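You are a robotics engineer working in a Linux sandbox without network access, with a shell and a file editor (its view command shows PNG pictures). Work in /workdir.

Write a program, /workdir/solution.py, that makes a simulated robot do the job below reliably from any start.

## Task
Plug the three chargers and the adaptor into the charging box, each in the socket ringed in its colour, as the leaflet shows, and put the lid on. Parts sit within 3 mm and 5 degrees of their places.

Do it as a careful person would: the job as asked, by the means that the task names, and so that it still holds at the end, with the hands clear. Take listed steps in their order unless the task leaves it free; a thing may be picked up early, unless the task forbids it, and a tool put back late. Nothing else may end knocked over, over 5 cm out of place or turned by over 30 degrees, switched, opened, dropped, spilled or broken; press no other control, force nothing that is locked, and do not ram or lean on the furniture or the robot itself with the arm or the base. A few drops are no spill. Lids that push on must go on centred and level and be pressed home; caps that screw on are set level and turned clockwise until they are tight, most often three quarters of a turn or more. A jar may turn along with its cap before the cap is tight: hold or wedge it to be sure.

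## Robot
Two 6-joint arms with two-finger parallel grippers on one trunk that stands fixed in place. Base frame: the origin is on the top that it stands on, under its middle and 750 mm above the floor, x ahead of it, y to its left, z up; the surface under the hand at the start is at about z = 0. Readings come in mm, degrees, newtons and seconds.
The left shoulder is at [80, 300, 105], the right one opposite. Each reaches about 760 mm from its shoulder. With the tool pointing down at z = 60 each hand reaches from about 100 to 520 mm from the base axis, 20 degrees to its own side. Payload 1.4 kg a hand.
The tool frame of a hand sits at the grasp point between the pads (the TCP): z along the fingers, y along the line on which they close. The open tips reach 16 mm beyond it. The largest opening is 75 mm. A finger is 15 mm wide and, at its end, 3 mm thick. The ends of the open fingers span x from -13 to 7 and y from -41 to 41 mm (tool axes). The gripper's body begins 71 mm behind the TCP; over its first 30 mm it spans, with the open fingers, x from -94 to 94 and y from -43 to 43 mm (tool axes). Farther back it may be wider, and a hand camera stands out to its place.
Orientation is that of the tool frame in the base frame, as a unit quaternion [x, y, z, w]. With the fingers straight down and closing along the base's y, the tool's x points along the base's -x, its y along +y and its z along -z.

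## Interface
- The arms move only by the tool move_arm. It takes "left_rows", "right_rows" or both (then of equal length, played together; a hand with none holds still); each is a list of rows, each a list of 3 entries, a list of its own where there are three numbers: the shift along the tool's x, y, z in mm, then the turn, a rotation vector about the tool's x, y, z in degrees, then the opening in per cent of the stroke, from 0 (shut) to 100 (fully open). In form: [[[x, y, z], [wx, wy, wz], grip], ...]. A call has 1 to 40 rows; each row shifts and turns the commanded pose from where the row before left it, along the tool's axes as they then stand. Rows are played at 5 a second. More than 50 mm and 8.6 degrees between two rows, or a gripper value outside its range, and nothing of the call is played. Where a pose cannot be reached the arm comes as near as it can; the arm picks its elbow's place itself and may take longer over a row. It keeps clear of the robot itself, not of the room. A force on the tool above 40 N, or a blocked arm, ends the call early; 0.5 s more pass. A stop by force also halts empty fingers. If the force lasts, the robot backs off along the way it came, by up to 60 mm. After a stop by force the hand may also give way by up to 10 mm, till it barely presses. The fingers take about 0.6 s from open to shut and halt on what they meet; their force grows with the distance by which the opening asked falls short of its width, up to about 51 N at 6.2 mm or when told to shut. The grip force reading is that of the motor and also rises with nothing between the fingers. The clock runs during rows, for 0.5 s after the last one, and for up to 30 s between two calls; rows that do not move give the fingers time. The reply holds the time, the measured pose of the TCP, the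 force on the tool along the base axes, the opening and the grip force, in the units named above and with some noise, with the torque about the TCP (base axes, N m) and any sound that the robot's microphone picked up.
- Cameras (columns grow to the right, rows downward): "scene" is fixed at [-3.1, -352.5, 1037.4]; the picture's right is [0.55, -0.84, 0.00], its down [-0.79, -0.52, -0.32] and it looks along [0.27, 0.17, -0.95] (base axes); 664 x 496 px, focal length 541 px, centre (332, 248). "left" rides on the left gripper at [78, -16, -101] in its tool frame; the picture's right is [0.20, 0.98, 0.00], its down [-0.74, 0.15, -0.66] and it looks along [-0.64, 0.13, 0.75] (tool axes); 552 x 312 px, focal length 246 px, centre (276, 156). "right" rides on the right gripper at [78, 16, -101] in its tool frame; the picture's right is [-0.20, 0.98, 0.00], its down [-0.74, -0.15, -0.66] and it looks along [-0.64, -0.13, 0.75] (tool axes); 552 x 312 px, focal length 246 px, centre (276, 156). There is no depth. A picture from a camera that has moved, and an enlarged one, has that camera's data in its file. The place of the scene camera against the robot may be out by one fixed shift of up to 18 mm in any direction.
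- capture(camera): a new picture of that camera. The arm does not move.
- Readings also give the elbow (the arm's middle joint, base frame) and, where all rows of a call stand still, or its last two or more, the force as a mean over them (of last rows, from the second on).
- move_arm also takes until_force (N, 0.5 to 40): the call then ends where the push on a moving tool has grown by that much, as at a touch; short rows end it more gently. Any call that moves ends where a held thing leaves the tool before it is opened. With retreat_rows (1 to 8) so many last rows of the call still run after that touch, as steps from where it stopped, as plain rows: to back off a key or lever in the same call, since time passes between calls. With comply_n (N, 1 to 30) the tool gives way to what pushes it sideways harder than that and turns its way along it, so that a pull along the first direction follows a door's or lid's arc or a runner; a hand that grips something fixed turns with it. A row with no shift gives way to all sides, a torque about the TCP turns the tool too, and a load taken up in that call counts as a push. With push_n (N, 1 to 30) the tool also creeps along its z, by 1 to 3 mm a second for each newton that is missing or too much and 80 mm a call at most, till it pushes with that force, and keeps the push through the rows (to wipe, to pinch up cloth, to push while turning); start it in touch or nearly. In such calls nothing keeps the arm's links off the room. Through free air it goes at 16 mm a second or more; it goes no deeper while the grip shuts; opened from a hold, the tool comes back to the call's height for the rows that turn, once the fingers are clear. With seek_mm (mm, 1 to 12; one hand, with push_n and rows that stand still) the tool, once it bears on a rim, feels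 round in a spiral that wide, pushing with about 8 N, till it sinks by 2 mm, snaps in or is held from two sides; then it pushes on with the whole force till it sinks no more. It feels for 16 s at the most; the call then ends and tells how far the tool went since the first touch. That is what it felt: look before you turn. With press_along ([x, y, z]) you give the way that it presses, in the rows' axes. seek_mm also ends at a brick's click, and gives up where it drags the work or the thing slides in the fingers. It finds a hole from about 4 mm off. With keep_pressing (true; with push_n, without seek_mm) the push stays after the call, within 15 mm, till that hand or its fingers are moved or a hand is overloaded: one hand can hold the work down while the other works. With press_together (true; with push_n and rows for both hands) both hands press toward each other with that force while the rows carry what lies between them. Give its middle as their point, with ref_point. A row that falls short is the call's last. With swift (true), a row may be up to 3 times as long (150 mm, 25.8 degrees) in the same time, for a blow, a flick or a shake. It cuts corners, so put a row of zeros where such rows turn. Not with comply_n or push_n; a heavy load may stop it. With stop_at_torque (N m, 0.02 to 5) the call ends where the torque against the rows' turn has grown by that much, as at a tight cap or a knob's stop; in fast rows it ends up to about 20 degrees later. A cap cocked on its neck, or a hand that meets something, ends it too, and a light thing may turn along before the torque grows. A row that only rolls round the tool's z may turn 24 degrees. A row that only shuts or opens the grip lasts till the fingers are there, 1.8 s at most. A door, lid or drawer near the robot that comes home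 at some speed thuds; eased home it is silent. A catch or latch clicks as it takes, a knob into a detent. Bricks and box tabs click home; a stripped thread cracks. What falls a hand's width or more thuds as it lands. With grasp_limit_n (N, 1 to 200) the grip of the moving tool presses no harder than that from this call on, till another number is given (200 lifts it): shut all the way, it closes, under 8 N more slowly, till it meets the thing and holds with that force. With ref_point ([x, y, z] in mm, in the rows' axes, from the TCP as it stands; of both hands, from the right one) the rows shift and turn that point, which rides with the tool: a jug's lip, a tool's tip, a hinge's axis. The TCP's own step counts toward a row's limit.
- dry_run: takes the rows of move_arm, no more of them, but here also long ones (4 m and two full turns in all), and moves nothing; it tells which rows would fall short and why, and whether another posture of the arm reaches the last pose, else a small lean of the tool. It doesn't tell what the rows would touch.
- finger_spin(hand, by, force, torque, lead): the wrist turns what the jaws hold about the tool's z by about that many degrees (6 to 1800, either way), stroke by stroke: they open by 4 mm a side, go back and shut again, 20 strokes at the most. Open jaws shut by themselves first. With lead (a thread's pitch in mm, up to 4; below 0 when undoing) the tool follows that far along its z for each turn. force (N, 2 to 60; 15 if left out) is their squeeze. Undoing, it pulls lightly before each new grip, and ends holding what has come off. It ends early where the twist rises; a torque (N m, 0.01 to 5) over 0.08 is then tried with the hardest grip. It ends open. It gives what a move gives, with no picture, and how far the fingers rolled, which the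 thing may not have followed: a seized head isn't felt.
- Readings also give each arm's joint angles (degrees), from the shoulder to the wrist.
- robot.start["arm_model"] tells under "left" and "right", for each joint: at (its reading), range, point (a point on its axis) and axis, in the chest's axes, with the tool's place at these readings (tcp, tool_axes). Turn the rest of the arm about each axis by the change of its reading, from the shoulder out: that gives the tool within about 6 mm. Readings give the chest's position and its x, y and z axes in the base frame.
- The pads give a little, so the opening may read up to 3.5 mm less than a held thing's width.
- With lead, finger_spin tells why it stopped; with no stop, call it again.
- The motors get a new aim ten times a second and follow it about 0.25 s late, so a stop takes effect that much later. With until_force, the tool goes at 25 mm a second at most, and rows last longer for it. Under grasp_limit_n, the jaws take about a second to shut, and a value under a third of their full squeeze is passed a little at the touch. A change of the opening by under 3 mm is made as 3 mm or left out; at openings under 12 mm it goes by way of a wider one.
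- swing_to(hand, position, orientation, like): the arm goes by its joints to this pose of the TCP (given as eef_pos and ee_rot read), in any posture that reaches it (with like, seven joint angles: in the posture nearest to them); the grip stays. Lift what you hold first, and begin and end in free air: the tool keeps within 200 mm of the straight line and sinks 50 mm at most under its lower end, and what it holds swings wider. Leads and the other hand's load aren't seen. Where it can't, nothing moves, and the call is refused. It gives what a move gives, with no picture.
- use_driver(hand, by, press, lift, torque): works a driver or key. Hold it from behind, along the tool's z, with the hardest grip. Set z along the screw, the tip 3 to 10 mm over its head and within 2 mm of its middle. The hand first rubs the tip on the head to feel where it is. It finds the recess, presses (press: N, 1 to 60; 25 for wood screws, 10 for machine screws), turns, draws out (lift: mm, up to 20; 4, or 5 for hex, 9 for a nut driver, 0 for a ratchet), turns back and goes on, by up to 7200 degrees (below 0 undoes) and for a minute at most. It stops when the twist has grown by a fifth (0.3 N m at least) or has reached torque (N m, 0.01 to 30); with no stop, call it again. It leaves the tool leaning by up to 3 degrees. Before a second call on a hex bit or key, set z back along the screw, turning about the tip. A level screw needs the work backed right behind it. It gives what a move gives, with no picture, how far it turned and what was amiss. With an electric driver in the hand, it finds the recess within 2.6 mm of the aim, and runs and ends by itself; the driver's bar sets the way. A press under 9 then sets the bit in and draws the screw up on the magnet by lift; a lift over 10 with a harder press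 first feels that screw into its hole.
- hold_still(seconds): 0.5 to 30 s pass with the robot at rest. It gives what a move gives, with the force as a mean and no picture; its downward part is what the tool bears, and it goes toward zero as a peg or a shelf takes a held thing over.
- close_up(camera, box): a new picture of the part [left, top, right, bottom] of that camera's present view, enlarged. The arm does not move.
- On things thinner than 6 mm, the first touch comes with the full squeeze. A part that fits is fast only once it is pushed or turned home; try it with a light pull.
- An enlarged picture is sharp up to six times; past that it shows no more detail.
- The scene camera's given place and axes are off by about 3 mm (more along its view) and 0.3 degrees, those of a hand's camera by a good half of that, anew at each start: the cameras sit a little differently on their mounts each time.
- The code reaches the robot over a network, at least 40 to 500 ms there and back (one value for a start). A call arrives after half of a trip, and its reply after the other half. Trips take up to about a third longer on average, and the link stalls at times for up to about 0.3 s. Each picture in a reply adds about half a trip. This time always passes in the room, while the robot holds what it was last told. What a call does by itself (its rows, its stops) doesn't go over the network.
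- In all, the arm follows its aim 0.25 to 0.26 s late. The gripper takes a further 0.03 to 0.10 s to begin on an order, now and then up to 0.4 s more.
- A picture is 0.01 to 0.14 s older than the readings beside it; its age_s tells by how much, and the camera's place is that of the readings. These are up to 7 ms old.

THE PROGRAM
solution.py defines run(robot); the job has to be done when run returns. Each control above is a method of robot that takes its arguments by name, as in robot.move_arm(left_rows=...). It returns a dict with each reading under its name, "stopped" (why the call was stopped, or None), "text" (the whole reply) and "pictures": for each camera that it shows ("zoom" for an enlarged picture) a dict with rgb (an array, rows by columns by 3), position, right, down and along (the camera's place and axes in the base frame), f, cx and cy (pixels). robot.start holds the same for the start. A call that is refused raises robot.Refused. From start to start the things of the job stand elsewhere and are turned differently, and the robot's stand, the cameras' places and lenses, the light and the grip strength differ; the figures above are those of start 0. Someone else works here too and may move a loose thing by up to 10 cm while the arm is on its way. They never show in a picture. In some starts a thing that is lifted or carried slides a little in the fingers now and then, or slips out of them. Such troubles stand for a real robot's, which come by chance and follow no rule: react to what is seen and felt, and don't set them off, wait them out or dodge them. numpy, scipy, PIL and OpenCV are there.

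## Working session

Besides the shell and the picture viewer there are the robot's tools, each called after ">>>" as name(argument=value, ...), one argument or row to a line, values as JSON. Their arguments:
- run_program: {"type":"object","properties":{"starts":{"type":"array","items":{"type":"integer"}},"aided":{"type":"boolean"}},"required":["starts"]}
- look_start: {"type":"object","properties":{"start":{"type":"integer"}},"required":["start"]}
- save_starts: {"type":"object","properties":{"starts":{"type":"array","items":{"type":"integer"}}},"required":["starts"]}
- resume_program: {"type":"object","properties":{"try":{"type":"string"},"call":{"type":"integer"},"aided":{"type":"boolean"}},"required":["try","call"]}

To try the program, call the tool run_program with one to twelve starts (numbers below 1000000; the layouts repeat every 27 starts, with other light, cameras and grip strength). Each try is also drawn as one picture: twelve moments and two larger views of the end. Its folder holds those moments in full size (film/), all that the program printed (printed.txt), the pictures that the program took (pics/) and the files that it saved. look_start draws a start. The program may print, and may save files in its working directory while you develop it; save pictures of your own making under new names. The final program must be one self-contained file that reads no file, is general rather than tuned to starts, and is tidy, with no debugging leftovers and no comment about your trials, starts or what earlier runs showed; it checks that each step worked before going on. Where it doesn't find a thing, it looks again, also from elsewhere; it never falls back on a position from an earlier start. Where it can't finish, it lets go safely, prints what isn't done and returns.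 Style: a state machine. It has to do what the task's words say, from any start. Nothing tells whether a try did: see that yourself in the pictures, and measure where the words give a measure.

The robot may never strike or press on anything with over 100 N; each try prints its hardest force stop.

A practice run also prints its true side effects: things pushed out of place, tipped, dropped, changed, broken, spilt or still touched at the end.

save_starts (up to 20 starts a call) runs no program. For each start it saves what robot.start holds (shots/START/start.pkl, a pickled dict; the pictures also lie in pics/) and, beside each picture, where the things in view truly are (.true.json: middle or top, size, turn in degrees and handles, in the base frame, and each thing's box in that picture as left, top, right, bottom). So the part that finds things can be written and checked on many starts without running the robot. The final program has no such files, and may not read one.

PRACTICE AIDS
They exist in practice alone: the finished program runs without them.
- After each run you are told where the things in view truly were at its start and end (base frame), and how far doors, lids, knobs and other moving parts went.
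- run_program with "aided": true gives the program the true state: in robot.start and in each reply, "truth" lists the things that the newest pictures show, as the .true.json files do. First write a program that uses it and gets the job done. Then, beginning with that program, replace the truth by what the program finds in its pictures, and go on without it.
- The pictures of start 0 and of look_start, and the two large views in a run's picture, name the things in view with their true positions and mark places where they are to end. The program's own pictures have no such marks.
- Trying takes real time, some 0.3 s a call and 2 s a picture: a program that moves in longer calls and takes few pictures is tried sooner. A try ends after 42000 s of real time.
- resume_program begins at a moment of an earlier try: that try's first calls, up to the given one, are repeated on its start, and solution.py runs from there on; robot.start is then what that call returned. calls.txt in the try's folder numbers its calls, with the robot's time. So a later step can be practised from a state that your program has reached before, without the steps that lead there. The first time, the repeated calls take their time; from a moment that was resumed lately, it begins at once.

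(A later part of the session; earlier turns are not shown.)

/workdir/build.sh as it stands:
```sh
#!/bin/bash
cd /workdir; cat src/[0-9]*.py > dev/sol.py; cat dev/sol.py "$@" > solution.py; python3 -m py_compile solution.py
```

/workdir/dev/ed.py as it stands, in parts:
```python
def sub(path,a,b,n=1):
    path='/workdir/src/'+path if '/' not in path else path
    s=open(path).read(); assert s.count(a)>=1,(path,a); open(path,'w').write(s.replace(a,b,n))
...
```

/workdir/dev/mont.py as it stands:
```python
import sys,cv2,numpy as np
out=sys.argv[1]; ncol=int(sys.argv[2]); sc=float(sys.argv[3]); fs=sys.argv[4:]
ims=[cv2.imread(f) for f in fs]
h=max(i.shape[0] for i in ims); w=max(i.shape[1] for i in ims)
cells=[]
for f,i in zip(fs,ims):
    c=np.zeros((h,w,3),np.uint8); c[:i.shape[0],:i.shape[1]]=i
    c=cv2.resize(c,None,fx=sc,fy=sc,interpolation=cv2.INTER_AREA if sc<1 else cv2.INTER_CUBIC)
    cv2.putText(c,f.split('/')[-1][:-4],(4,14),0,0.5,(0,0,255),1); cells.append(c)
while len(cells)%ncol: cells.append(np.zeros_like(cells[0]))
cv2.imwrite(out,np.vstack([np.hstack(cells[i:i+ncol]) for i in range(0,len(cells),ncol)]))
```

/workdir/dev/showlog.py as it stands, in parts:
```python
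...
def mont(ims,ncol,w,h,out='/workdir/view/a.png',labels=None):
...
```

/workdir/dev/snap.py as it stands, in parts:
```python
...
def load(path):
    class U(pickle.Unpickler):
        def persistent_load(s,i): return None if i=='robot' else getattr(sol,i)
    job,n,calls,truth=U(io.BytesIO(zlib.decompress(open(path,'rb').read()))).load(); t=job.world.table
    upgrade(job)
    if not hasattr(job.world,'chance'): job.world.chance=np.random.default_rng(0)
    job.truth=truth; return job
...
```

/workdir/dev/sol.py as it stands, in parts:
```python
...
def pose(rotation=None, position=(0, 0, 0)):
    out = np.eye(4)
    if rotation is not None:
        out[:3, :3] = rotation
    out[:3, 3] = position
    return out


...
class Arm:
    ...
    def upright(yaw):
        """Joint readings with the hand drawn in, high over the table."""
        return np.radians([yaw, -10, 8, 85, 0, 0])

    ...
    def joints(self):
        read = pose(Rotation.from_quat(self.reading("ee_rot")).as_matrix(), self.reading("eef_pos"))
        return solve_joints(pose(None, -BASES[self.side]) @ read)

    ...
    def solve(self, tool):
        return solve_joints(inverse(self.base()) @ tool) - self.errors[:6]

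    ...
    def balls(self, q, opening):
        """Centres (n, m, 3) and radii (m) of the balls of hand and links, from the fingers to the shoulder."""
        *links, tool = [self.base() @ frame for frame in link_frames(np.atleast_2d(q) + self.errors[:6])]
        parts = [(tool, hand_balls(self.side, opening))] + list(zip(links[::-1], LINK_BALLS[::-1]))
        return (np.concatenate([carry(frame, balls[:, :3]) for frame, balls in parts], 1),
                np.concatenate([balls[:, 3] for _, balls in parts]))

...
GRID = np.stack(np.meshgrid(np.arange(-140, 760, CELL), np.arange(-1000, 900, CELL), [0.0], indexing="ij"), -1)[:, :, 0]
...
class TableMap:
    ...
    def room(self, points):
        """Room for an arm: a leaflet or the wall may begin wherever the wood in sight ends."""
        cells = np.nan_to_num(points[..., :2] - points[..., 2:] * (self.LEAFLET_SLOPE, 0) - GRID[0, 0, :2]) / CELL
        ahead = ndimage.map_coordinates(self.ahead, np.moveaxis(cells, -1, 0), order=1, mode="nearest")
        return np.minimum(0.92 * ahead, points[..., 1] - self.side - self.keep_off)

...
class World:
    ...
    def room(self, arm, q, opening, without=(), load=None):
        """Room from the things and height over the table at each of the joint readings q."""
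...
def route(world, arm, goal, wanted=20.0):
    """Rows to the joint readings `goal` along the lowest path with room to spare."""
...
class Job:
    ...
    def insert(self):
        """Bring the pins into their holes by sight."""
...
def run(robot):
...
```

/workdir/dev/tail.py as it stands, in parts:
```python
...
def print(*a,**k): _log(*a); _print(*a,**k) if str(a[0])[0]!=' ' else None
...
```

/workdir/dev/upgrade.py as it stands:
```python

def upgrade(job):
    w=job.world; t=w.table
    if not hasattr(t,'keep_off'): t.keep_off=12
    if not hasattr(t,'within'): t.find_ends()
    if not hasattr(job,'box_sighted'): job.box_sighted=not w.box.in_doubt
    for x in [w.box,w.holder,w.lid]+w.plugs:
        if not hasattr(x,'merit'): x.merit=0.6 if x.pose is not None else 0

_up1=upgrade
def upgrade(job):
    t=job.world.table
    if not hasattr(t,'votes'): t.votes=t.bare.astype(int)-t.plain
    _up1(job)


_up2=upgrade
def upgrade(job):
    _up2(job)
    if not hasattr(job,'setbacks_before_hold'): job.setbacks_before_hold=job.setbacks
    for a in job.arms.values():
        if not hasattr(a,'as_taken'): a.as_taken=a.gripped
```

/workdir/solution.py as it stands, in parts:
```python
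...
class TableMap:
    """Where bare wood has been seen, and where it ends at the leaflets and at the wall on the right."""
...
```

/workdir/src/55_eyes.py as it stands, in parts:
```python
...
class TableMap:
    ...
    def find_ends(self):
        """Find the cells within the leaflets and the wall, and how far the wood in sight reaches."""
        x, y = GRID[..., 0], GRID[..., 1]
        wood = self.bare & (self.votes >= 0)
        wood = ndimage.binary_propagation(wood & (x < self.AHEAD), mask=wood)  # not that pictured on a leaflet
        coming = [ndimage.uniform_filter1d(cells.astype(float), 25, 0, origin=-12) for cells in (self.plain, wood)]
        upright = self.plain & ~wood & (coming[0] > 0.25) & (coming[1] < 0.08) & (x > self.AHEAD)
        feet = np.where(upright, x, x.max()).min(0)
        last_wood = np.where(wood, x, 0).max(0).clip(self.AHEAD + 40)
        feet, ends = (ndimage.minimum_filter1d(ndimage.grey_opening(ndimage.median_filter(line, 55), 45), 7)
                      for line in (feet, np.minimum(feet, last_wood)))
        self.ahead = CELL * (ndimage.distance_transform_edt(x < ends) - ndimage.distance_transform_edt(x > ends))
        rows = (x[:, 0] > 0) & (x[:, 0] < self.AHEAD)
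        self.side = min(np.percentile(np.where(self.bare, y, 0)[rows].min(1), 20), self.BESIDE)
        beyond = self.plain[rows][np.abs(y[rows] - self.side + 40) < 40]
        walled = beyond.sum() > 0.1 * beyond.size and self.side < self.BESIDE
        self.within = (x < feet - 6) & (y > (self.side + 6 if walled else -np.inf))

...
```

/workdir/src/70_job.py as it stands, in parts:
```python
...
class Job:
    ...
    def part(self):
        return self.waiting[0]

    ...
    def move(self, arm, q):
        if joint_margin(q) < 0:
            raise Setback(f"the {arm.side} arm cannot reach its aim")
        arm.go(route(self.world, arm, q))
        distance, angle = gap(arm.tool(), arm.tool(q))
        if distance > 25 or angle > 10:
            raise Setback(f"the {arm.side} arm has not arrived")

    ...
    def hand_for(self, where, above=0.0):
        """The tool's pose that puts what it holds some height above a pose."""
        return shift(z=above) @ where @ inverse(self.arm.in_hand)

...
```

```bash
cd /workdir; python3 - <<'EOF'
import sys,glob; sys.path.insert(0,'/workdir/dev')
from snap import *
ys=np.arange(-700,760,100); print(' '*12,ys)
for d in sorted(glob.glob('runs/087_start*')):
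    fs=sorted(glob.glob(d+'/snap_*.bin'),key=lambda f:int(f.split('snap_')[1].split('_')[0]))
    f=[f for f in fs if 'survey' in f][0]
    j=load(f); t=j.world.table
    ends=[GRID[(t.ahead[:,int((y+1000)/4)]>0).sum()-1,0,0] for y in ys]
    print(d[-4:],np.array(ends,int),j.world.box.pose[:2,3].round() if j.world.box.pose is not None else None,[round(float(j.world.room(a,a.joints(),75)[0][0])) for a in j.arms.values()])
EOF
```

```text
             [-700 -600 -500 -400 -300 -200 -100    0  100  200  300  400  500  600  700]
1001 [608 476 456 456 456 452 452 452 436 436 436 436 436 436 436] [ 225. -323.] [14, 34]
1007 [400 692 692 436 436 496 496 496 496 664 664 456 436 436 436] [ 270. -120.] [37, 15]
1008 [436 612 612 496 488 436 436 436 436 460 460 436 436 436 436] [ 271. -320.] [23, 20]
1013 [468 436 436 500 500 500 500 500 460 460 460 460 460 436 436] [ 270. -321.] [38, 40]
1014 [436 436 436 436 688 688 488 484 484 484 460 436 436 436 436] [270.  80.] [16, 19]
1015 [500 472 472 436 436 436 436 436 436 416 416 436 436 436 436] [ 222. -322.] [-3, 15]
1017 [528 500 492 492 492 492 488 436 436 436 436 436 436 436 436] [ 257. -320.] [17, 40]
1021 [688 688 500 500 496 496 496 496 460 456 456 436 436 436 436] [ 269. -320.] [23, 40]
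1022 [436 400 400 436 436 684 492 484 488 488 436 436 436 436 436] [269.  80.] [16, 16]
1023 [436 436 436 436 436 436 436 500 504 504 504 504 464 464 436] None [40, 16]
1024 [400 400 436 452 492 492 444 444 440 440 436 436 436 436 436] [220.  29.] [15, 40]
1025 [500 472 472 476 480 480 480 436 436 448 476 476 512 524 524] [ 268. -425.] [40, 40]
```

```bash
cd /workdir; python3 - <<'EOF'
import sys; sys.path.insert(0,'dev')
from ed import *
sub('55_eyes.py','clip(self.AHEAD + 40)','clip(self.AHEAD + 12)')
sub('70_job.py','distance > 25 or angle > 10','distance > 35 or angle > 10')
EOF
./build.sh dev/tail.py; python3 - <<'EOF'
import sys,glob; sys.path.insert(0,'/workdir/dev')
from snap import *
tot=0
for d in sorted(glob.glob('runs/087_start*')+glob.glob('runs/080_start*')):
    fs=sorted(glob.glob(d+'/snap_*.bin'),key=lambda f:int(f.split('snap_')[1].split('_')[0]))
    out=''
    for f in fs:
        kind=f.split('_',3)[-1][:-4]
        if kind not in('take','set_down','insert','cover','survey'): continue
        j=load(f); t=j.world.table
        if kind=='survey':
            if 'snap_0' not in f or int(f.split('snap_')[1][:3])>20: continue
            t.find_ends(); r=[round(float(j.world.room(a,a.joints(),75)[0][0])) for a in j.arms.values()]; out+=f' start{r}'
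            for a,yaw in zip(j.arms.values(),j.ASIDE[0]):
                try: route(j.world,a,a.upright(yaw))
                except Setback as e: out+=' NOWAY'
            continue
        a=j.arm; T=j.part.pose@j.grasp.frame if kind=='take' else j.hand_for(j.station.pose)
        c,r=a.balls(a.solve(T),50); old=(t.room(c)-r).min(); t.find_ends(); new=(t.room(c)-r).min(); tot+=1
        if new<6 and new<old-1: out+=f' {kind}:{j.part.name}{T[:2,3].round()} {old:.0f}>{new:.0f}'
    print(d[5:],out)
print(tot)
EOF
```

```text
080_start421 
080_start431  start[27, -7]
080_start434 
080_start442  start[-10, -10]
080_start443  start[-7, -9]
080_start444  start[-10, -10]
080_start445 
080_start446 
087_start1001 
087_start1007 
087_start1008  start[23, 19]
087_start1013 
087_start1014  start[-10, 12]
087_start1015 
087_start1017 
087_start1021  start[23, 40]
087_start1022  start[-10, -10]
087_start1023  start[40, -10]
087_start1024  start[-11, 40] take:pink[381. 407.] 23>-3
087_start1025  start[40, 40]
546
```

```bash
cd /workdir; python3 - <<'EOF'
import sys,glob; sys.path.insert(0,'/workdir/dev')
from snap import *
bad=n=0
for f in sorted(glob.glob('runs/0[3-8]*/snap_000_begin.bin'))[-90:]:
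    try: j=load(f)
    except Exception as e: continue
    j.world.table=TableMap(); n+=1
    for a,yaw in zip(j.arms.values(),j.ASIDE[0]):
        try: route(j.world,a,a.upright(yaw))
        except Setback as e: bad+=1; print(f,e)
print(n,bad)
EOF
./build.sh; cp solution.py dev/clean_088.py; diff dev/clean_081.py solution.py; awk 'length>120' solution.py | wc -l; python3 -m pyflakes solution.py 2>/dev/null
```

```text
90 0
496c496
<             if stopped:
---
>             if stopped or self.link.fell_short:
520c520,521
<         if gap(self.tool(self.aimed), self.tool())[0] > 16 and np.linalg.norm(self.reading("wrist_force")) < 4:
---
>         behind = gap(self.tool(self.aimed), self.tool())[0] > 16 and np.linalg.norm(self.reading("wrist_force")) < 4
>         if behind or self.link.fell_short:
580a582
>         self.fell_short = False  # whether the last move ended early, at a row that the robot would not go to
588a591
>         self.fell_short = "out of reach" in reply["text"]
976c979
<         last_wood = np.where(wood, x, 0).max(0).clip(self.AHEAD + 40)
---
>         last_wood = np.where(wood, x, 0).max(0).clip(self.AHEAD + 12)
1369,1370c1372,1373
< def raised(world, arm, q, height):
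<     """Joint readings that lift the tool straight up; it leans and drifts only where it must."""
---
> def raised(world, arm, q, height, gain=0.0):
>     """Joint readings that lift the tool straight up; it leans and drifts only to keep or gain margin."""
1378c1381
<         fine = arm.margin(options) >= min(2.5, arm.margin(path[-1]))
---
>         fine = arm.margin(options) >= min(2.5 + 4 * gain, arm.margin(path[-1]) + gain)
1413c1416,1417
<         room = np.array(world.room(arm, fine, opening, load=load)) - [[0], [CLUTTER]]
---
>         room, height = world.room(arm, fine, opening, load=load)
>         room = np.array([room, height - CLUTTER, leave_to_go(arm.side, fine)])
1691a1696,1698
>         distance, angle = gap(arm.tool(), arm.tool(q))
>         if distance > 35 or angle > 10:
>             raise Setback(f"the {arm.side} arm has not arrived")
1722,1723c1729,1734
<         """Raise the tool straight up."""
<         arm.go(in_rows(raised(self.world, arm, arm.joints(), arm.tool()[2, 3] + height)))
---
>         """Raise the tool straight up or, if the robot will not have that, away from its body."""
>         height += arm.tool()[2, 3]
>         for gain in (0.0, 2.5):
>             arm.go(in_rows(raised(self.world, arm, arm.joints(), height, gain)))
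>             if not self.link.fell_short:
>                 break
0
```

>>> run_program(
  starts=[462,463,464,465,466,467,468,469,470,471,472,484],
)

```text
start 462: the program ran to its end; ended at 877 s after 502 calls; force stops 0; side effects: none; picture: runs/088_start462/film.png
truly, at the start (base frame, mm): blue charger middle [430.0, 115.0, 13.0], turned 88.0 degrees; black charger middle [242.0, -283.0, 17.0], turned -171.0 degrees; pink charger middle [127.0, 18.0, 14.0], turned 114.0 degrees; grey adaptor middle [160.0, -203.0, 23.0], turned 24.0 degrees; charging box lid middle [268.0, 319.0, 18.0], turned 12.0 degrees; battery cover middle [350.0, 450.0, 8.0], turned -105.0 degrees; charger holder middle [320.0, -155.0, 14.0], turned -90.0 degrees; charging box cord middle [543.0, -148.0, 21.0]; leaflet middle [590.0, 136.0, 133.0], turned -87.0 degrees; charging box middle [270.0, 80.0, 41.0], turned -90.0 degrees; camera body middle [337.0, 534.0, 18.0], turned -78.0 degrees; charging box plug middle [687.0, -220.0, 160.0], turned -90.0 degrees; leaflet middle [559.0, 690.0, 133.0], turned -90.0 degrees
truly, at the end (base frame, mm): grey adaptor middle [270.0, -4.0, 43.0], turned 90.0 degrees; charging box lid middle [269.0, 80.0, 94.0], turned -90.0 degrees; camera battery middle [230.0, 460.0, 14.0], turned -15.0 degrees; steel thumb nut middle [225.0, 550.0, 8.0], turned 90.0 degrees; battery cover middle [350.0, 450.0, 8.0], turned -105.0 degrees; camera body middle [337.0, 534.0, 18.0], turned -78.0 degrees; charger holder middle [320.0, -154.0, 14.0], turned -90.0 degrees; charging box cord middle [543.0, -148.0, 21.0]; charging box middle [270.0, 80.0, 41.0], turned -90.0 degrees; leaflet middle [559.0, 690.0, 133.0],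 turned -90.0 degrees

start 463: the program ran to its end; ended at 874 s after 464 calls; force stops 0; side effects: none; picture: runs/088_start463/film.png
truly, at the start (base frame, mm): blue charger middle [148.0, 36.0, 13.0], turned 31.0 degrees; black charger middle [129.0, -114.0, 17.0], turned 25.0 degrees; pink charger middle [448.0, 135.0, 14.0], turned -17.0 degrees; grey adaptor middle [268.0, -272.0, 20.0], turned 173.0 degrees; charging box lid middle [294.0, 307.0, 18.0], turned -5.0 degrees; charger holder middle [320.0, -155.0, 14.0], turned -90.0 degrees; battery cover middle [350.0, 450.0, 8.0], turned -105.0 degrees; charging box cord middle [543.0, -148.0, 21.0]; leaflet middle [596.0, 163.0, 133.0], turned -92.0 degrees; camera battery middle [230.0, 460.0, 14.0], turned -15.0 degrees; charging box middle [270.0, 80.0, 41.0], turned -90.0 degrees; camera body middle [337.0, 534.0, 18.0], turned -78.0 degrees; charging box plug middle [687.0, -220.0, 160.0], turned -90.0 degrees; steel thumb nut middle [225.0, 550.0, 8.0], turned 90.0 degrees; leaflet middle [559.0, 690.0, 133.0], turned -90.0 degrees
truly, at the end (base frame, mm): blue charger middle [270.0, 168.0, 42.0], turned -90.0 degrees; charging box lid middle [269.0, 80.0, 94.0], turned -90.0 degrees; camera battery middle [230.0, 460.0, 14.0], turned -15.0 degrees; steel thumb nut middle [225.0, 550.0, 8.0], turned 90.0 degrees; battery cover middle [350.0, 450.0, 8.0], turned -105.0 degrees; camera body middle [337.0, 534.0, 18.0], turned -78.0 degrees; charger holder middle [320.0, -150.0, 14.0], turned -90.0 degrees; charging box cord middle [543.0, -148.0, 21.0]; charging box middle [270.0, 80.0, 41.0], turned -90.0 degrees; leaflet middle [559.0, 690.0, 133.0], turned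 -90.0 degrees

start 464: the program ran to its end; ended at 836 s after 482 calls; force stops 0; side effects: none; picture: runs/088_start464/film.png
truly, at the start (base frame, mm): blue charger middle [333.0, -147.0, 35.0], turned 171.0 degrees; black charger middle [259.0, -268.0, 17.0], turned -7.0 degrees; pink charger middle [268.0, -136.0, 37.0], turned 171.0 degrees; grey adaptor middle [440.0, 69.0, 20.0], turned -49.0 degrees; charging box lid middle [293.0, 330.0, 18.0], turned -171.0 degrees; battery cover middle [350.0, 450.0, 8.0], turned -105.0 degrees; charging box cord middle [543.0, -148.0, 21.0]; leaflet middle [594.0, 120.0, 133.0], turned -90.0 degrees; charging box middle [270.0, 80.0, 41.0], turned -90.0 degrees; camera body middle [337.0, 534.0, 18.0], turned -78.0 degrees; charger holder middle [218.0, -128.0, 14.0], turned -99.0 degrees; steel thumb nut middle [225.0, 550.0, 8.0], turned 90.0 degrees; leaflet middle [559.0, 690.0, 133.0], turned -90.0 degrees
truly, at the end (base frame, mm): charging box lid middle [269.0, 80.0, 94.0], turned 90.0 degrees; camera battery middle [230.0, 460.0, 14.0], turned -15.0 degrees; steel thumb nut middle [225.0, 550.0, 8.0], turned 90.0 degrees; battery cover middle [350.0, 450.0, 8.0], turned -105.0 degrees; camera body middle [337.0, 534.0, 18.0], turned -78.0 degrees; charger holder middle [218.0, -131.0, 14.0], turned -100.0 degrees; charging box cord middle [543.0, -148.0, 21.0]; charging box middle [270.0, 80.0, 41.0], turned -90.0 degrees; leaflet middle [559.0, 690.0, 133.0], turned -90.0 degrees

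start 465: the program ran to its end; ended at 825 s after 505 calls; force stops 0; side effects: none; picture: runs/088_start465/film.png
truly, at the start (base frame, mm): blue charger middle [87.0, -126.0, 13.0], turned 46.0 degrees; black charger middle [416.0, 168.0, 17.0], turned -13.0 degrees; pink charger middle [407.0, -3.0, 14.0], turned 151.0 degrees; grey adaptor middle [235.0, -277.0, 20.0], turned 101.0 degrees; charging box lid middle [331.0, 326.0, 18.0], turned -10.0 degrees; battery cover middle [350.0, 450.0, 8.0], turned -105.0 degrees; charger holder middle [320.0, -155.0, 14.0], turned -90.0 degrees; charging box cord middle [543.0, -148.0, 21.0]; leaflet middle [589.0, 130.0, 133.0], turned -88.0 degrees; camera battery middle [230.0, 460.0, 14.0], turned -15.0 degrees; charging box middle [270.0, 80.0, 41.0], turned -90.0 degrees; camera body middle [337.0, 534.0, 18.0], turned -78.0 degrees; charging box plug middle [687.0, -220.0, 160.0], turned -90.0 degrees; steel thumb nut middle [225.0, 550.0, 8.0], turned 90.0 degrees; leaflet middle [559.0, 690.0, 133.0], turned -90.0 degrees
truly, at the end (base frame, mm): charging box lid middle [271.0, 79.0, 94.0], turned -90.0 degrees; camera battery middle [230.0, 460.0, 14.0], turned -15.0 degrees; steel thumb nut middle [225.0, 550.0, 8.0], turned 90.0 degrees; battery cover middle [350.0, 450.0, 8.0], turned -105.0 degrees; camera body middle [337.0, 534.0, 18.0], turned -78.0 degrees; charger holder middle [320.0, -149.0, 14.0], turned -91.0 degrees; charging box cord middle [543.0, -148.0, 21.0]; charging box middle [270.0, 80.0, 41.0], turned -90.0 degrees; leaflet middle [559.0, 690.0, 133.0], turned -90.0 degrees

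start 466: the program ran to its end; ended at 1004 s after 582 calls; force stops 0; side effects: none; picture: runs/088_start466/film.png
truly, at the start (base frame, mm): blue charger middle [140.0, -28.0, 13.0], turned 34.0 degrees; black charger middle [201.0, -213.0, 17.0], turned 5.0 degrees; pink charger middle [166.0, 163.0, 14.0], turned -25.0 degrees; grey adaptor middle [321.0, -265.0, 20.0], turned 86.0 degrees; charging box lid middle [267.0, 318.0, 18.0], turned -8.0 degrees; battery cover middle [350.0, 450.0, 8.0], turned -105.0 degrees; charger holder middle [320.0, -155.0, 14.0], turned -90.0 degrees; charging box cord middle [543.0, -148.0, 21.0]; leaflet middle [583.0, 110.0, 133.0], turned -90.0 degrees; charging box middle [270.0, 80.0, 41.0], turned -90.0 degrees; camera body middle [337.0, 534.0, 18.0], turned -78.0 degrees; steel thumb nut middle [225.0, 550.0, 8.0], turned 90.0 degrees; leaflet middle [559.0, 690.0, 133.0], turned -90.0 degrees
truly, at the end (base frame, mm): blue charger middle [270.0, 168.0, 42.0], turned -90.0 degrees; charging box lid middle [270.0, 80.0, 94.0], turned -90.0 degrees; camera battery middle [230.0, 460.0, 14.0], turned -15.0 degrees; steel thumb nut middle [225.0, 550.0, 8.0], turned 90.0 degrees; battery cover middle [350.0, 450.0, 8.0], turned -105.0 degrees; camera body middle [337.0, 534.0, 18.0], turned -78.0 degrees; charger holder middle [320.0, -153.0, 14.0], turned -90.0 degrees; charging box cord middle [543.0, -148.0, 21.0]; charging box middle [270.0, 80.0, 41.0], turned -90.0 degrees; leaflet middle [559.0, 690.0, 133.0], turned -90.0 degrees

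start 467: the program ran to its end; ended at 1366 s after 680 calls; force stops 0; side effects: none; picture: runs/088_start467/film.png
truly, at the start (base frame, mm): blue charger middle [409.0, -161.0, 13.0], turned 0.0 degrees; black charger middle [393.0, -442.0, 17.0], turned -68.0 degrees; pink charger middle [146.0, -245.0, 14.0], turned 59.0 degrees; grey adaptor middle [201.0, -463.0, 20.0], turned -35.0 degrees; charging box lid middle [264.0, 123.0, 18.0], turned 7.0 degrees; camera body middle [337.0, 334.0, 18.0], turned -78.0 degrees; battery cover middle [350.0, 250.0, 8.0], turned -105.0 degrees; charger holder middle [320.0, -355.0, 14.0], turned -90.0 degrees; charging box cord middle [543.0, -348.0, 21.0]; camera battery middle [230.0, 260.0, 14.0], turned -15.0 degrees; steel thumb nut middle [225.0, 350.0, 8.0], turned 90.0 degrees; charging box middle [270.0, -120.0, 41.0], turned -90.0 degrees; leaflet middle [559.0, 490.0, 133.0], turned -90.0 degrees; leaflet middle [596.0, -100.0, 133.0], turned -90.0 degrees; charging box plug middle [687.0, -420.0, 160.0], turned -90.0 degrees
truly, at the end (base frame, mm): blue charger middle [270.0, -32.0, 42.0], turned -90.0 degrees; charging box lid middle [270.0, -120.0, 94.0], turned 90.0 degrees; charger holder middle [320.0, -354.0, 14.0], turned -90.0 degrees; steel thumb nut middle [225.0, 350.0, 8.0], turned 90.0 degrees; camera body middle [337.0, 334.0, 18.0], turned -78.0 degrees; camera battery middle [230.0, 260.0, 14.0], turned -15.0 degrees; charging box middle [270.0, -120.0, 41.0], turned -90.0 degrees; battery cover middle [350.0, 250.0, 8.0], turned -105.0 degrees; charging box cord middle [543.0, -348.0, 21.0]; leaflet middle [559.0, 490.0, 133.0], turned -90.0 degrees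; charging box plug middle [687.0, -420.0, 160.0], turned -90.0 degrees; leaflet middle [596.0, -100.0, 133.0], turned -90.0 degrees

start 468: the program ran to its end; ended at 764 s after 458 calls; force stops 0; side effects: none; picture: runs/088_start468/film.png
truly, at the start (base frame, mm): blue charger middle [388.0, -202.0, 13.0], turned 91.0 degrees; black charger middle [425.0, -405.0, 17.0], turned 129.0 degrees; pink charger middle [385.0, -327.0, 14.0], turned -96.0 degrees; grey adaptor middle [48.0, -496.0, 20.0], turned 81.0 degrees; charging box lid middle [338.0, -68.0, 18.0], turned -6.0 degrees; leaflet middle [559.0, 290.0, 133.0], turned -90.0 degrees; charging box middle [270.0, -320.0, 41.0], turned -90.0 degrees; leaflet middle [596.0, -273.0, 133.0], turned -90.0 degrees; camera body middle [337.0, 134.0, 18.0], turned -78.0 degrees; camera bracket middle [356.0, 488.0, 9.0], turned -96.0 degrees; wrist cuff middle [235.0, 440.0, 44.0], turned -82.0 degrees; steel thumb nut middle [225.0, 150.0, 8.0], turned 90.0 degrees; charger holder middle [320.0, -555.0, 14.0], turned -90.0 degrees; marker block middle [240.0, 535.0, 16.0], turned -100.0 degrees; camera battery middle [230.0, 60.0, 14.0], turned -15.0 degrees; charging box cord middle [543.0, -548.0, 21.0]
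truly, at the end (base frame, mm): charging box lid middle [270.0, -320.0, 94.0], turned -90.0 degrees; wrist cuff middle [235.0, 440.0, 44.0], turned -82.0 degrees; charging box middle [270.0, -320.0, 41.0], turned -90.0 degrees; marker block middle [240.0, 535.0, 16.0], turned -100.0 degrees; camera bracket middle [356.0, 488.0, 9.0], turned -96.0 degrees; charger holder middle [320.0, -555.0, 14.0], turned -90.0 degrees; steel thumb nut middle [225.0, 150.0, 8.0], turned 90.0 degrees; leaflet middle [596.0, -273.0, 133.0], turned -90.0 degrees; charging box cord middle [543.0, -548.0, 21.0]; camera body middle [337.0, 134.0, 18.0], turned -78.0 degrees; leaflet middle [559.0, 290.0, 133.0], turned -90.0 degrees; camera battery middle [230.0, 60.0, 14.0], turned -15.0 degrees

start 469: the program ran to its end; ended at 734 s after 456 calls; force stops 0; side effects: none; picture: runs/088_start469/film.png
truly, at the start (base frame, mm): blue charger middle [380.0, 144.0, 13.0], turned 141.0 degrees; black charger middle [104.0, 124.0, 17.0], turned 45.0 degrees; pink charger middle [355.0, -263.0, 14.0], turned -171.0 degrees; grey adaptor middle [404.0, -5.0, 20.0], turned -25.0 degrees; charging box lid middle [308.0, 290.0, 18.0], turned -1.0 degrees; battery cover middle [350.0, 450.0, 8.0], turned -105.0 degrees; charger holder middle [320.0, -155.0, 14.0], turned -90.0 degrees; charging box cord middle [543.0, -148.0, 21.0]; leaflet middle [603.0, 160.0, 133.0], turned -90.0 degrees; camera battery middle [230.0, 460.0, 14.0], turned -15.0 degrees; charging box middle [270.0, 80.0, 41.0], turned -90.0 degrees; camera body middle [337.0, 534.0, 18.0], turned -78.0 degrees; charging box plug middle [687.0, -220.0, 160.0], turned -90.0 degrees; leaflet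 middle [559.0, 690.0, 133.0], turned -90.0 degrees
truly, at the end (base frame, mm): blue charger middle [270.0, 168.0, 42.0], turned -90.0 degrees; charging box lid middle [269.0, 80.0, 94.0], turned -90.0 degrees; camera battery middle [230.0, 460.0, 14.0], turned -15.0 degrees; battery cover middle [350.0, 450.0, 8.0], turned -105.0 degrees; camera body middle [337.0, 534.0, 18.0], turned -78.0 degrees; charger holder middle [320.0, -148.0, 14.0], turned -91.0 degrees; charging box cord middle [543.0, -148.0, 21.0]; charging box middle [269.0, 80.0, 41.0], turned -90.0 degrees; leaflet middle [559.0, 690.0, 133.0], turned -90.0 degrees

start 470: the program ran to its end; ended at 827 s after 464 calls; force stops 0; side effects: none; picture: runs/088_start470/film.png
truly, at the start (base frame, mm): blue charger middle [384.0, -186.0, 13.0], turned 141.0 degrees; black charger middle [121.0, -133.0, 17.0], turned -146.0 degrees; pink charger middle [408.0, -108.0, 14.0], turned 135.0 degrees; grey adaptor middle [310.0, -452.0, 20.0], turned -98.0 degrees; charging box lid middle [246.0, 111.0, 18.0], turned -9.0 degrees; camera body middle [337.0, 334.0, 18.0], turned -78.0 degrees; battery cover middle [350.0, 250.0, 8.0], turned -105.0 degrees; charger holder middle [320.0, -355.0, 14.0], turned -90.0 degrees; charging box cord middle [543.0, -348.0, 21.0]; camera battery middle [230.0, 260.0, 14.0], turned -15.0 degrees; steel thumb nut middle [225.0, 350.0, 8.0], turned 90.0 degrees; charging box middle [270.0, -120.0, 41.0], turned -90.0 degrees; leaflet middle [559.0, 490.0, 133.0], turned -90.0 degrees; charging box plug middle [687.0, -420.0, 160.0], turned -90.0 degrees; leaflet middle [578.0, -42.0, 133.0], turned -92.0 degrees
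truly, at the end (base frame, mm): charging box lid middle [271.0, -119.0, 94.0], turned 90.0 degrees; charger holder middle [320.0, -354.0, 14.0], turned -91.0 degrees; steel thumb nut middle [225.0, 350.0, 8.0], turned 90.0 degrees; camera body middle [337.0, 334.0, 18.0], turned -78.0 degrees; camera battery middle [230.0, 260.0, 14.0], turned -15.0 degrees; charging box middle [270.0, -120.0, 41.0], turned -90.0 degrees; battery cover middle [350.0, 250.0, 8.0], turned -105.0 degrees; camera bracket middle [356.0, 688.0, 9.0], turned -96.0 degrees; charging box cord middle [543.0, -348.0, 21.0]; leaflet middle [559.0, 490.0, 133.0], turned -90.0 degrees; charging box plug middle [687.0, -420.0, 160.0], turned -90.0 degrees

start 471: the program ran to its end; ended at 789 s after 464 calls; force stops 0; side effects: none; picture: runs/088_start471/film.png
truly, at the start (base frame, mm): blue charger middle [88.0, 44.0, 13.0], turned -5.0 degrees; black charger middle [132.0, 131.0, 17.0], turned -66.0 degrees; pink charger middle [57.0, -86.0, 14.0], turned 63.0 degrees; grey adaptor middle [430.0, 107.0, 20.0], turned 133.0 degrees; charging box lid middle [319.0, 330.0, 18.0], turned -1.0 degrees; battery cover middle [350.0, 450.0, 8.0], turned -105.0 degrees; charger holder middle [320.0, -155.0, 14.0], turned -90.0 degrees; charging box cord middle [543.0, -148.0, 21.0]; leaflet middle [598.0, 145.0, 133.0], turned -90.0 degrees; charging box middle [270.0, 80.0, 41.0], turned -90.0 degrees; camera body middle [337.0, 534.0, 18.0], turned -78.0 degrees; charging box plug middle [687.0, -220.0, 160.0], turned -90.0 degrees; steel thumb nut middle [225.0, 550.0, 8.0], turned 90.0 degrees; leaflet middle [559.0, 690.0, 133.0], turned -90.0 degrees
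truly, at the end (base frame, mm): charging box lid middle [270.0, 80.0, 94.0], turned -90.0 degrees; camera battery middle [230.0, 460.0, 14.0], turned -15.0 degrees; steel thumb nut middle [225.0, 550.0, 8.0], turned 90.0 degrees; battery cover middle [350.0, 450.0, 8.0], turned -105.0 degrees; camera body middle [337.0, 534.0, 18.0], turned -78.0 degrees; charger holder middle [320.0, -152.0, 14.0], turned -90.0 degrees; charging box cord middle [543.0, -148.0, 21.0]; charging box middle [270.0, 80.0, 41.0], turned -90.0 degrees; wrist cuff middle [235.0, 840.0, 44.0], turned -82.0 degrees; leaflet middle [559.0, 690.0, 133.0], turned -90.0 degrees

start 472: the program ran to its end; ended at 701 s after 480 calls; force stops 0; side effects: none; picture: runs/088_start472/film.png
truly, at the start (base frame, mm): blue charger middle [400.0, -187.0, 13.0], turned -75.0 degrees; black charger middle [394.0, -371.0, 17.0], turned 175.0 degrees; pink charger middle [98.0, -599.0, 14.0], turned 153.0 degrees; grey adaptor middle [202.0, -509.0, 26.0], turned -163.0 degrees; charging box lid middle [217.0, -83.0, 18.0], turned -176.0 degrees; leaflet middle [559.0, 290.0, 133.0], turned -90.0 degrees; charging box middle [270.0, -320.0, 41.0], turned -90.0 degrees; leaflet middle [596.0, -274.0, 133.0], turned -88.0 degrees; camera body middle [337.0, 134.0, 18.0], turned -78.0 degrees; camera bracket middle [356.0, 488.0, 9.0], turned -96.0 degrees; wrist cuff middle [235.0, 440.0, 44.0], turned -82.0 degrees; steel thumb nut middle [225.0, 150.0, 8.0], turned 90.0 degrees; battery cover middle [350.0, 50.0, 8.0], turned -105.0 degrees; charger holder middle [320.0, -555.0, 14.0], turned -90.0 degrees; camera battery middle [230.0, 60.0, 14.0], turned -15.0 degrees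; charging box cord middle [543.0, -548.0, 21.0]
truly, at the end (base frame, mm): charging box lid middle [269.0, -321.0, 94.0], turned -90.0 degrees; wrist cuff middle [235.0, 440.0, 44.0], turned -82.0 degrees; charging box middle [270.0, -320.0, 41.0], turned -90.0 degrees; camera bracket middle [356.0, 488.0, 9.0], turned -96.0 degrees; charger holder middle [320.0, -555.0, 14.0], turned -90.0 degrees; leaflet middle [596.0, -274.0, 133.0], turned -88.0 degrees; steel thumb nut middle [225.0, 150.0, 8.0], turned 90.0 degrees; charging box cord middle [543.0, -548.0, 21.0]; camera body middle [337.0, 134.0, 18.0], turned -78.0 degrees; leaflet middle [559.0, 290.0, 133.0], turned -90.0 degrees; camera battery middle [230.0, 60.0, 14.0], turned -15.0 degrees

start 484: the program ran to its end; ended at 807 s after 458 calls; force stops 0; side effects: none; picture: runs/088_start484/film.png
truly, at the start (base frame, mm): blue charger middle [125.0, -120.0, 13.0], turned -175.0 degrees; black charger middle [294.0, -309.0, 17.0], turned 51.0 degrees; pink charger middle [316.0, 162.0, 14.0], turned 10.0 degrees; grey adaptor middle [356.0, -1.0, 20.0], turned 56.0 degrees; charging box lid middle [255.0, 279.0, 18.0], turned -1.0 degrees; charging box cord middle [493.0, -198.0, 21.0]; battery cover middle [300.0, 400.0, 8.0], turned -105.0 degrees; charger holder middle [261.0, -197.0, 14.0], turned -87.0 degrees; camera body middle [287.0, 484.0, 18.0], turned -78.0 degrees; leaflet middle [542.0, 90.0, 133.0], turned -89.0 degrees; camera battery middle [180.0, 410.0, 14.0], turned -15.0 degrees; charging box middle [220.0, 30.0, 41.0], turned -90.0 degrees; leaflet middle [509.0, 640.0, 133.0], turned -90.0 degrees
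truly, at the end (base frame, mm): charging box lid middle [220.0, 30.0, 94.0], turned -90.0 degrees; camera battery middle [180.0, 410.0, 14.0], turned -15.0 degrees; steel thumb nut middle [175.0, 500.0, 8.0], turned 90.0 degrees; camera body middle [287.0, 484.0, 18.0], turned -78.0 degrees; battery cover middle [300.0, 400.0, 8.0], turned -105.0 degrees; charger holder middle [261.0, -192.0, 14.0], turned -87.0 degrees; charging box cord middle [494.0, -198.0, 21.0]; leaflet middle [509.0, 640.0, 133.0], turned -90.0 degrees; charging box plug middle [637.0, -270.0, 160.0], turned -90.0 degrees; charging box middle [220.0, 30.0, 41.0], turned -90.0 degrees
```

```bash
cd /workdir; cat dev/prelid.py; cat runs/088_start*/printed.txt | wc -c; for d in runs/088_start*; do echo -n "${d:14} scenes: "; ls $d/pics | grep "scene.png" | cut -c1-3 | tr '\n' ' '; echo; done; ls dev | tr '\n' ' '
```

```text
import sys,glob,os,re
out=[]
for d in sorted(glob.glob(f'runs/{sys.argv[1]}_*')):
    L=[l.split() for l in open(d+'/calls.txt') if l.strip() and l.split()[0].isdigit()]
    dry=[i for i,l in enumerate(L) if l[3]=='dry_run']
    pics=[i for i,l in enumerate(L) if l[3] in('capture','close_up')]
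    k=next(i for i in pics if i>dry[-4])
    files=sorted(f for f in glob.glob(d+'/pics/*.png') if not os.path.basename(f).startswith('000'))
    print(d,L[k][0],len(L),len(pics),len(files),file=sys.stderr)
    out.append(files[pics.index(k)])
print(' '.join(out))
0
462 scenes: 000 001 002 025 
463 scenes: 000 001 002 017 021 026 
464 scenes: 000 001 002 009 016 023 053 076 093 
465 scenes: 000 001 002 020 
466 scenes: 000 001 002 016 372 411 446 
467 scenes: 000 001 002 031 039 131 430 552 556 
468 scenes: 000 001 002 025 032 
469 scenes: 000 001 002 019 
470 scenes: 000 001 002 029 036 
471 scenes: 000 001 002 020 057 
472 scenes: 000 001 002 028 042 056 
484 scenes: 000 001 002 016 
around.sh bigbench.py bigbench2.py bigset.py blind.py boxfit.py cal4.pkl calfit.py clean_055.py clean_061.py clean_081.py clean_088.py col.py colstat.py drops.py ed.py errs.pkl exp1.py exp2.py exp3.py exp4.py exp5.py extra.py fake.py force_right.py guard.py heldset.py heldstat.py heldtest.py idfit.py idstat.py kin.py lidheights.py lidtest.py lidtest2.py log.sh mont.py plantest.py plantest2.py plantest3.py prelid.py probe457.py pushes.py refit.py resume.sh rimfit.py rimfit2.py routetest.py scene_poses.pkl short.py showlog.py sightfit.py slides.py slides2.py slips.py snap.py sol.py sol_now.py sol_old.py spotbench.py spotset.py stiff.py summ.py t1.py t2.py t3.py t4.py tail.py tmap.py tmap2.py truth.py upgrade.py verdict.py views.py views_041_start47.pkl vis.py vt.py why.py 
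```

```bash
cd /workdir; python3 - <<'EOF'
import glob,os,json,subprocess
out=[]
for d in sorted(glob.glob('runs/088_*')):
    L=[l.split() for l in open(d+'/calls.txt') if l.strip() and l.split()[0].isdigit()]
    pics=[i for i,l in enumerate(L) if l[3] in('capture','close_up')]
    files=sorted(f for f in glob.glob(d+'/pics/*.png') if not os.path.basename(f).startswith('000'))
    high=[k for k,f in enumerate(files) if json.load(open(f[:-4]+'.json'))['position'][2]>600 and k>len(files)*0.6 and 'zoom' in f]
    # last scene zoom that is followed by a hand view of the box = the open-box overlook
    groups=[[high[0]]]
    for k in high[1:]:
        (groups[-1].append(k) if k==groups[-1][-1]+1 else groups.append([k]))
    k=groups[-2][-1]
    print(d[-3:],'call',L[pics[k]][0],'of',len(L),[len(g) for g in groups])
    out.append(files[k+1])
    out.append(files[k])
subprocess.run(['python3','dev/mont.py','view/pre088.png','3','0.8']+out[0::2])
subprocess.run(['python3','dev/mont.py','view/pre088s.png','4','0.5']+out[1::2])
EOF
```

```text
462 call 461 of 502 [3, 1]Traceback (most recent call last):
  File "<stdin>", line 12, in <module>
IndexError: list index out of range
```

View /workdir/view/pre088.png

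```text
The path /workdir/view/pre088.png does not exist. Please provide a valid path.
```

View /workdir/view/pre088s.png

```text
The path /workdir/view/pre088s.png does not exist. Please provide a valid path.
```

```bash
cd /workdir; python3 - <<'EOF'
import glob,os,json
for d in sorted(glob.glob('runs/088_*'))[:3]:
    L=[l.split() for l in open(d+'/calls.txt') if l.strip() and l.split()[0].isdigit()]
    pics=[i for i,l in enumerate(L) if l[3] in('capture','close_up')]
    files=sorted(f for f in glob.glob(d+'/pics/*.png') if not os.path.basename(f).startswith('000'))
    print(d,len(pics),len(files),[(os.path.basename(f)[:-4],round(json.load(open(f[:-4]+'.json'))['position'][2])) for f in files[-16:]])
EOF
```

```text
runs/088_start462 140 140 [('480_zoom', 138), ('484_zoom', 133), ('487_zoom', 116), ('496_zoom', 149), ('499_zoom', 255), ('504_zoom', 965), ('507_zoom', 965), ('510_zoom', 965), ('515_zoom', 230), ('518_zoom', 164), ('521_zoom', 130), ('526_zoom', 155), ('529_zoom', 249), ('532_zoom', 226), ('549_zoom', 232), ('553_zoom', 965)]
runs/088_start463 131 131 [('442_zoom', 174), ('446_zoom', 162), ('450_zoom', 154), ('454_zoom', 141), ('463_zoom', 176), ('466_zoom', 278), ('470_zoom', 1047), ('473_zoom', 1047), ('477_zoom', 1047), ('482_zoom', 229), ('485_zoom', 164), ('488_left', 128), ('491_left', 155), ('494_zoom', 256), ('496_zoom', 234), ('514_zoom', 238)]
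runs/088_start464 192 192 [('460_zoom', 161), ('463_zoom', 156), ('467_zoom', 141), ('476_zoom', 176), ('479_left', 259), ('480_zoom', 259), ('484_zoom', 1025), ('488_zoom', 1025), ('491_zoom', 1025), ('496_zoom', 229), ('499_zoom', 164), ('505_zoom', 137), ('510_zoom', 157), ('513_zoom', 252), ('515_zoom', 228), ('529_zoom', 233)]
```

```bash
cd /workdir; python3 - <<'EOF'
import glob,os,json,subprocess
out=[]
for d in sorted(glob.glob('runs/088_*')):
    L=[l.split() for l in open(d+'/calls.txt') if l.strip() and l.split()[0].isdigit()]
    pics=[i for i,l in enumerate(L) if l[3] in('capture','close_up')]
    files=sorted(f for f in glob.glob(d+'/pics/*.png') if not os.path.basename(f).startswith('000'))
    high=[k for k,f in enumerate(files) if json.load(open(f[:-4]+'.json'))['position'][2]>600 and k>len(files)*0.6 and 'zoom' in f]
    groups=[[high[0]]]
    for k in high[1:]:
        (groups[-1].append(k) if k==groups[-1][-1]+1 else groups.append([k]))
    checked=groups[-1][-1]==len(files)-1
    k=groups[-2 if checked else -1][-1]
    print(d[-3:],'call',L[pics[k]][0],'of',len(L),[len(g) for g in groups],'scene check' if checked else 'NO scene check')
    out.append(files[k+1]); out.append(files[k])
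subprocess.run(['python3','dev/mont.py','view/pre088.png','3','0.8']+out[0::2])
subprocess.run(['python3','dev/mont.py','view/pre088s.png','4','0.5']+out[1::2])
EOF
```

```text
462 call 461 of 502 [3, 1] scene check
463 call 427 of 464 [3] NO scene check
464 call 444 of 482 [3] NO scene check
465 call 466 of 505 [3, 1] scene check
466 call 538 of 582 [1, 6, 3, 1] scene check
467 call 638 of 680 [1, 1, 1, 3, 1] scene check
468 call 413 of 458 [3, 2] scene check
469 call 415 of 456 [3, 1] scene check
470 call 424 of 464 [3, 1] scene check
471 call 423 of 464 [3, 1] scene check
472 call 442 of 480 [3, 1] scene check
484 call 416 of 458 [3, 1] scene check
```

View /workdir/view/pre088s.png

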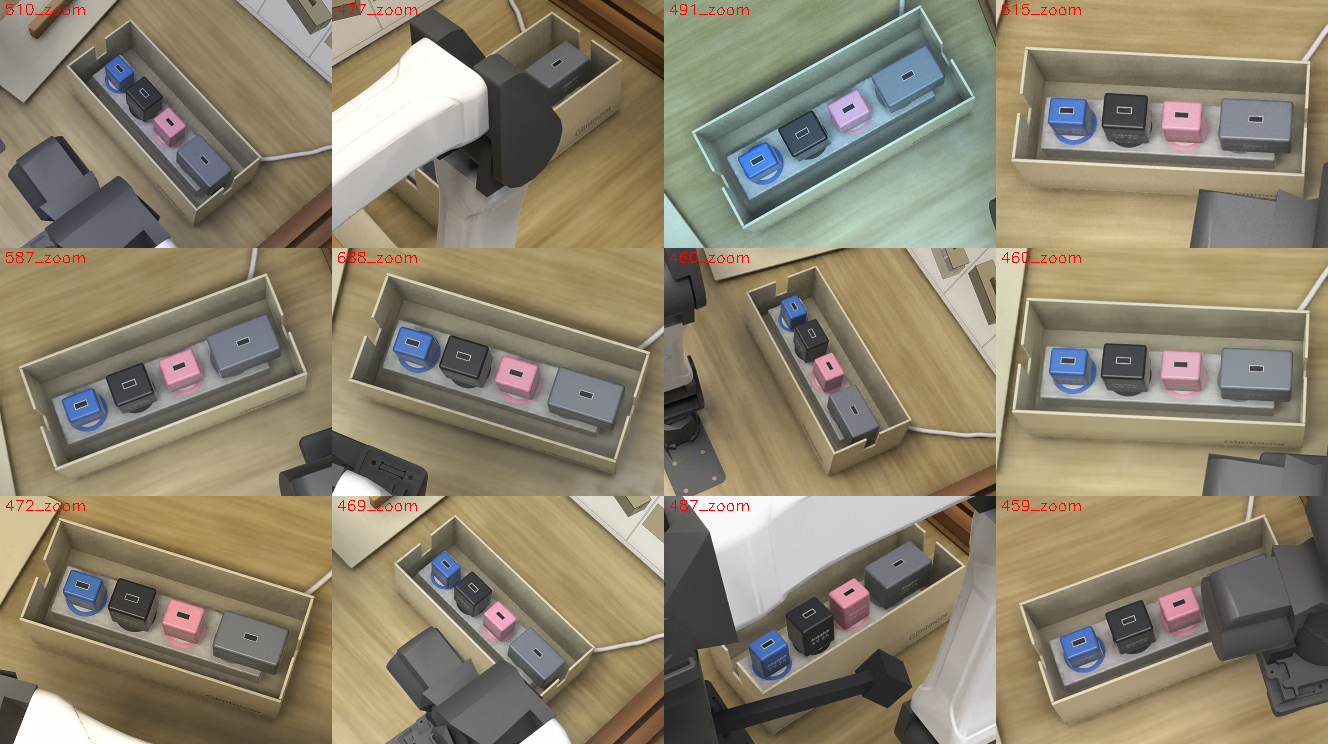

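```bash
cd /workdir; for d in runs/087_start*; do echo -n "${d:14}: "; sed -n '/== sight_box/,/OVERLOOK box/p' $d/log.txt | grep "fit box" | tail -3 | awk '{printf "%s %s %s %s | ", $4,$5,$6,$7}'; grep "OVERLOOK lid" $d/log.txt | tail -1 | sed 's/.*err//'; done; grep -n "SURE\b.*=\|PLAUSIBLE.*=" src/55_eyes.py | head -3; sed -n '/^class Fit/,$p' src/50_vision.py
```

```text
1001: m0.43 sh0.43 st0.75 li0.86 | m0.40 sh0.38 st0.74 li0.84 | m0.09 sh0.07 st0.53 li0.00 |  [ 0.5 -0.4  0.1]
1007: m0.53 sh0.57 st0.74 li0.92 | m0.32 sh0.19 st0.72 li0.84 | m0.53 sh0.57 st0.75 li0.91 |  [ 0.4 -0.1 -0.4]
1008: m0.38 sh0.34 st0.70 li0.82 | m0.46 sh0.53 st0.73 li0.80 | m0.47 sh0.53 st0.74 li0.80 |  [ 0.1  1.6 -0.4]
1013: m0.51 sh0.47 st0.78 li0.88 | m0.45 sh0.32 st0.77 li0.90 | m0.45 sh0.27 st0.85 li0.84 |  [ 1.3 -0.7 -0.5]
1014: m0.51 sh0.56 st0.74 li0.88 | m0.50 sh0.52 st0.75 li0.88 | m0.51 sh0.56 st0.74 li0.88 |  [-0.1  0.  -0.2]
1015: m0.48 sh0.41 st0.78 li0.90 | m0.44 sh0.39 st0.77 li0.83 | m0.16 sh0.11 st0.65 li0.49 |  [ 0.9 -0.5 -0.2]
1017: m0.49 sh0.40 st0.81 li0.84 | m0.44 sh0.33 st0.77 li0.86 | m0.25 sh0.10 st0.66 li0.89 |  [-1.   0.1 -0.1]
1021: m0.37 sh0.31 st0.76 li0.71 | m0.39 sh0.31 st0.73 li0.82 | m0.51 sh0.56 st0.77 li0.82 |  [ 0.1 -0.5 -0.3]
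1022: m0.50 sh0.56 st0.73 li0.87 | m0.48 sh0.51 st0.74 li0.86 | m0.51 sh0.54 st0.74 li0.87 |  [ 0.4  1.1 -0.5]
1023: m0.38 sh0.22 st0.78 li0.84 | m0.42 sh0.25 st0.81 li0.86 | m0.14 sh0.05 st0.72 li0.00 |  [-0.5 -0.3  0. ]
1024: m0.51 sh0.58 st0.75 li0.83 | m0.51 sh0.58 st0.75 li0.84 | m0.47 sh0.46 st0.75 li0.83 |  [ 0.3  0.3 -0.4]
1025: m0.48 sh0.45 st0.77 li0.83 | m0.49 sh0.46 st0.78 li0.84 | m0.49 sh0.46 st0.77 li0.84 |  [ 0.1 -0.4  0.1]
137:    SURE, LIKELY, PLAUSIBLE, FAINT = 0.55, 0.46, 0.38, 0.2  # merits of a fit
class Fit:
    """A thing's pose that best explains a view, starting from a guess with its doubt."""

    def __init__(self, view, thing, start, doubt, others=(), held=False):
        self.view, self.thing, self.start, self.doubt = view, thing, start, doubt
        self.others, self.held = others, held
        self.scores, self.pose = np.zeros(doubt.count()), start
        self.sketch = self.sketched()
        self.merit = -1.0

    def sketched(self):
        return Sketch(self.view, self.thing, self.pose, self.others, self.held)

    def adopt(self, scores):
        self.scores, self.pose = scores, self.doubt.poses(self.start, scores[None])[0]

    def scatter(self, tries):
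        """Search the whole doubt at random, then ever nearer to the best tries."""
        sketch, count = self.sketch, self.doubt.count()
        shown = self.view.inside(sketch.pixels, -20)
        if shown.sum() < 8:
            return self
        slopes = sketch.slopes(self.doubt, self.start, self.scores)[shown].reshape(-1, count)
        stiffness = slopes.T @ slopes / len(slopes)
        spread = 2 ** round(np.clip(math.log2(math.sqrt(np.trace(stiffness)) / 3 + 1e-3), 1, 3))
        chance = np.random.default_rng(0)
        scores = np.vstack([self.scores, 1.2 * chance.standard_normal((tries, count))])
        for size in (spread, spread, max(2, spread // 2), 2):
            merits = sketch.merit(self.doubt.poses(self.start, scores), size, 1 + len(sketch.points) // 150)
            merits = merits - 0.004 * (scores ** 2).sum(1)
            leaders = scores[np.argsort(-merits)[:2 + tries // 300]]
            narrow = np.linalg.cholesky(np.linalg.inv(4 * np.eye(count) + 6 * stiffness / size ** 2))
            jitter = chance.standard_normal((len(leaders), 60, count)) @ narrow.T
            scores = np.vstack([leaders, (leaders[:, None] + jitter).reshape(-1, count)])
        self.adopt(leaders[0])
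        self.merit = merits.max()
        return self

    def polish(self):
        """Draw the model's edges onto the picture's by robust least squares."""
        for round_, reach in enumerate((4, 3, 3, 2, 2, 1.5, 1.5)):
            if round_ in (0, 3):
                self.sketch = self.sketched()
            sketch = self.sketch
            if len(sketch.points) < 8:
                return self
            sketch.place(self.pose)
            found, clear = sketch.search(reach)
            slopes = np.einsum("ni,nik->nk", sketch.normals, sketch.slopes(self.doubt, self.start, self.scores))
            noise = np.hypot(0.6, 0.4 * sketch.scales)
            step = np.zeros(len(self.scores))
            for _ in range(4):
                misses = found - slopes @ step
                weights = sketch.weights * clear / (1 + (misses / (0.5 * reach)) ** 2) ** 2 / noise ** 2
                step = np.linalg.solve(slopes.T @ (slopes * weights[:, None]) + np.eye(len(step)),
                                       slopes.T @ (weights * found) - self.scores)
            self.adopt(self.scores + step)
        sketch.place(self.pose)
        self.merit = sketch.merit(self.pose[None], 0)[0] - 0.002 * self.scores @ self.scores
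        return self

    def edges(self):
        """The weight of the edges in sight, and their strength."""
        return [value[0] for value in self.sketch.strength(self.pose[None], 0, slice(None))]

    def share(self):
        """The part of the thing's edges that is in sight."""
        return self.edges()[0] / self.sketch.whole

    def made_out(self):
        """Whether a thing that was expected near here shows, if only in part."""
        weight, strength = self.edges()
        return self.merit > 0.3 or (weight > 25 and strength > 0.57)

    def pins(self):
        """How many edge points of a plug's pins are in sight, and their strength."""
        return [value[0] for value in self.sketch.strength(self.pose[None], 0, self.sketch.parts > 0)]
```

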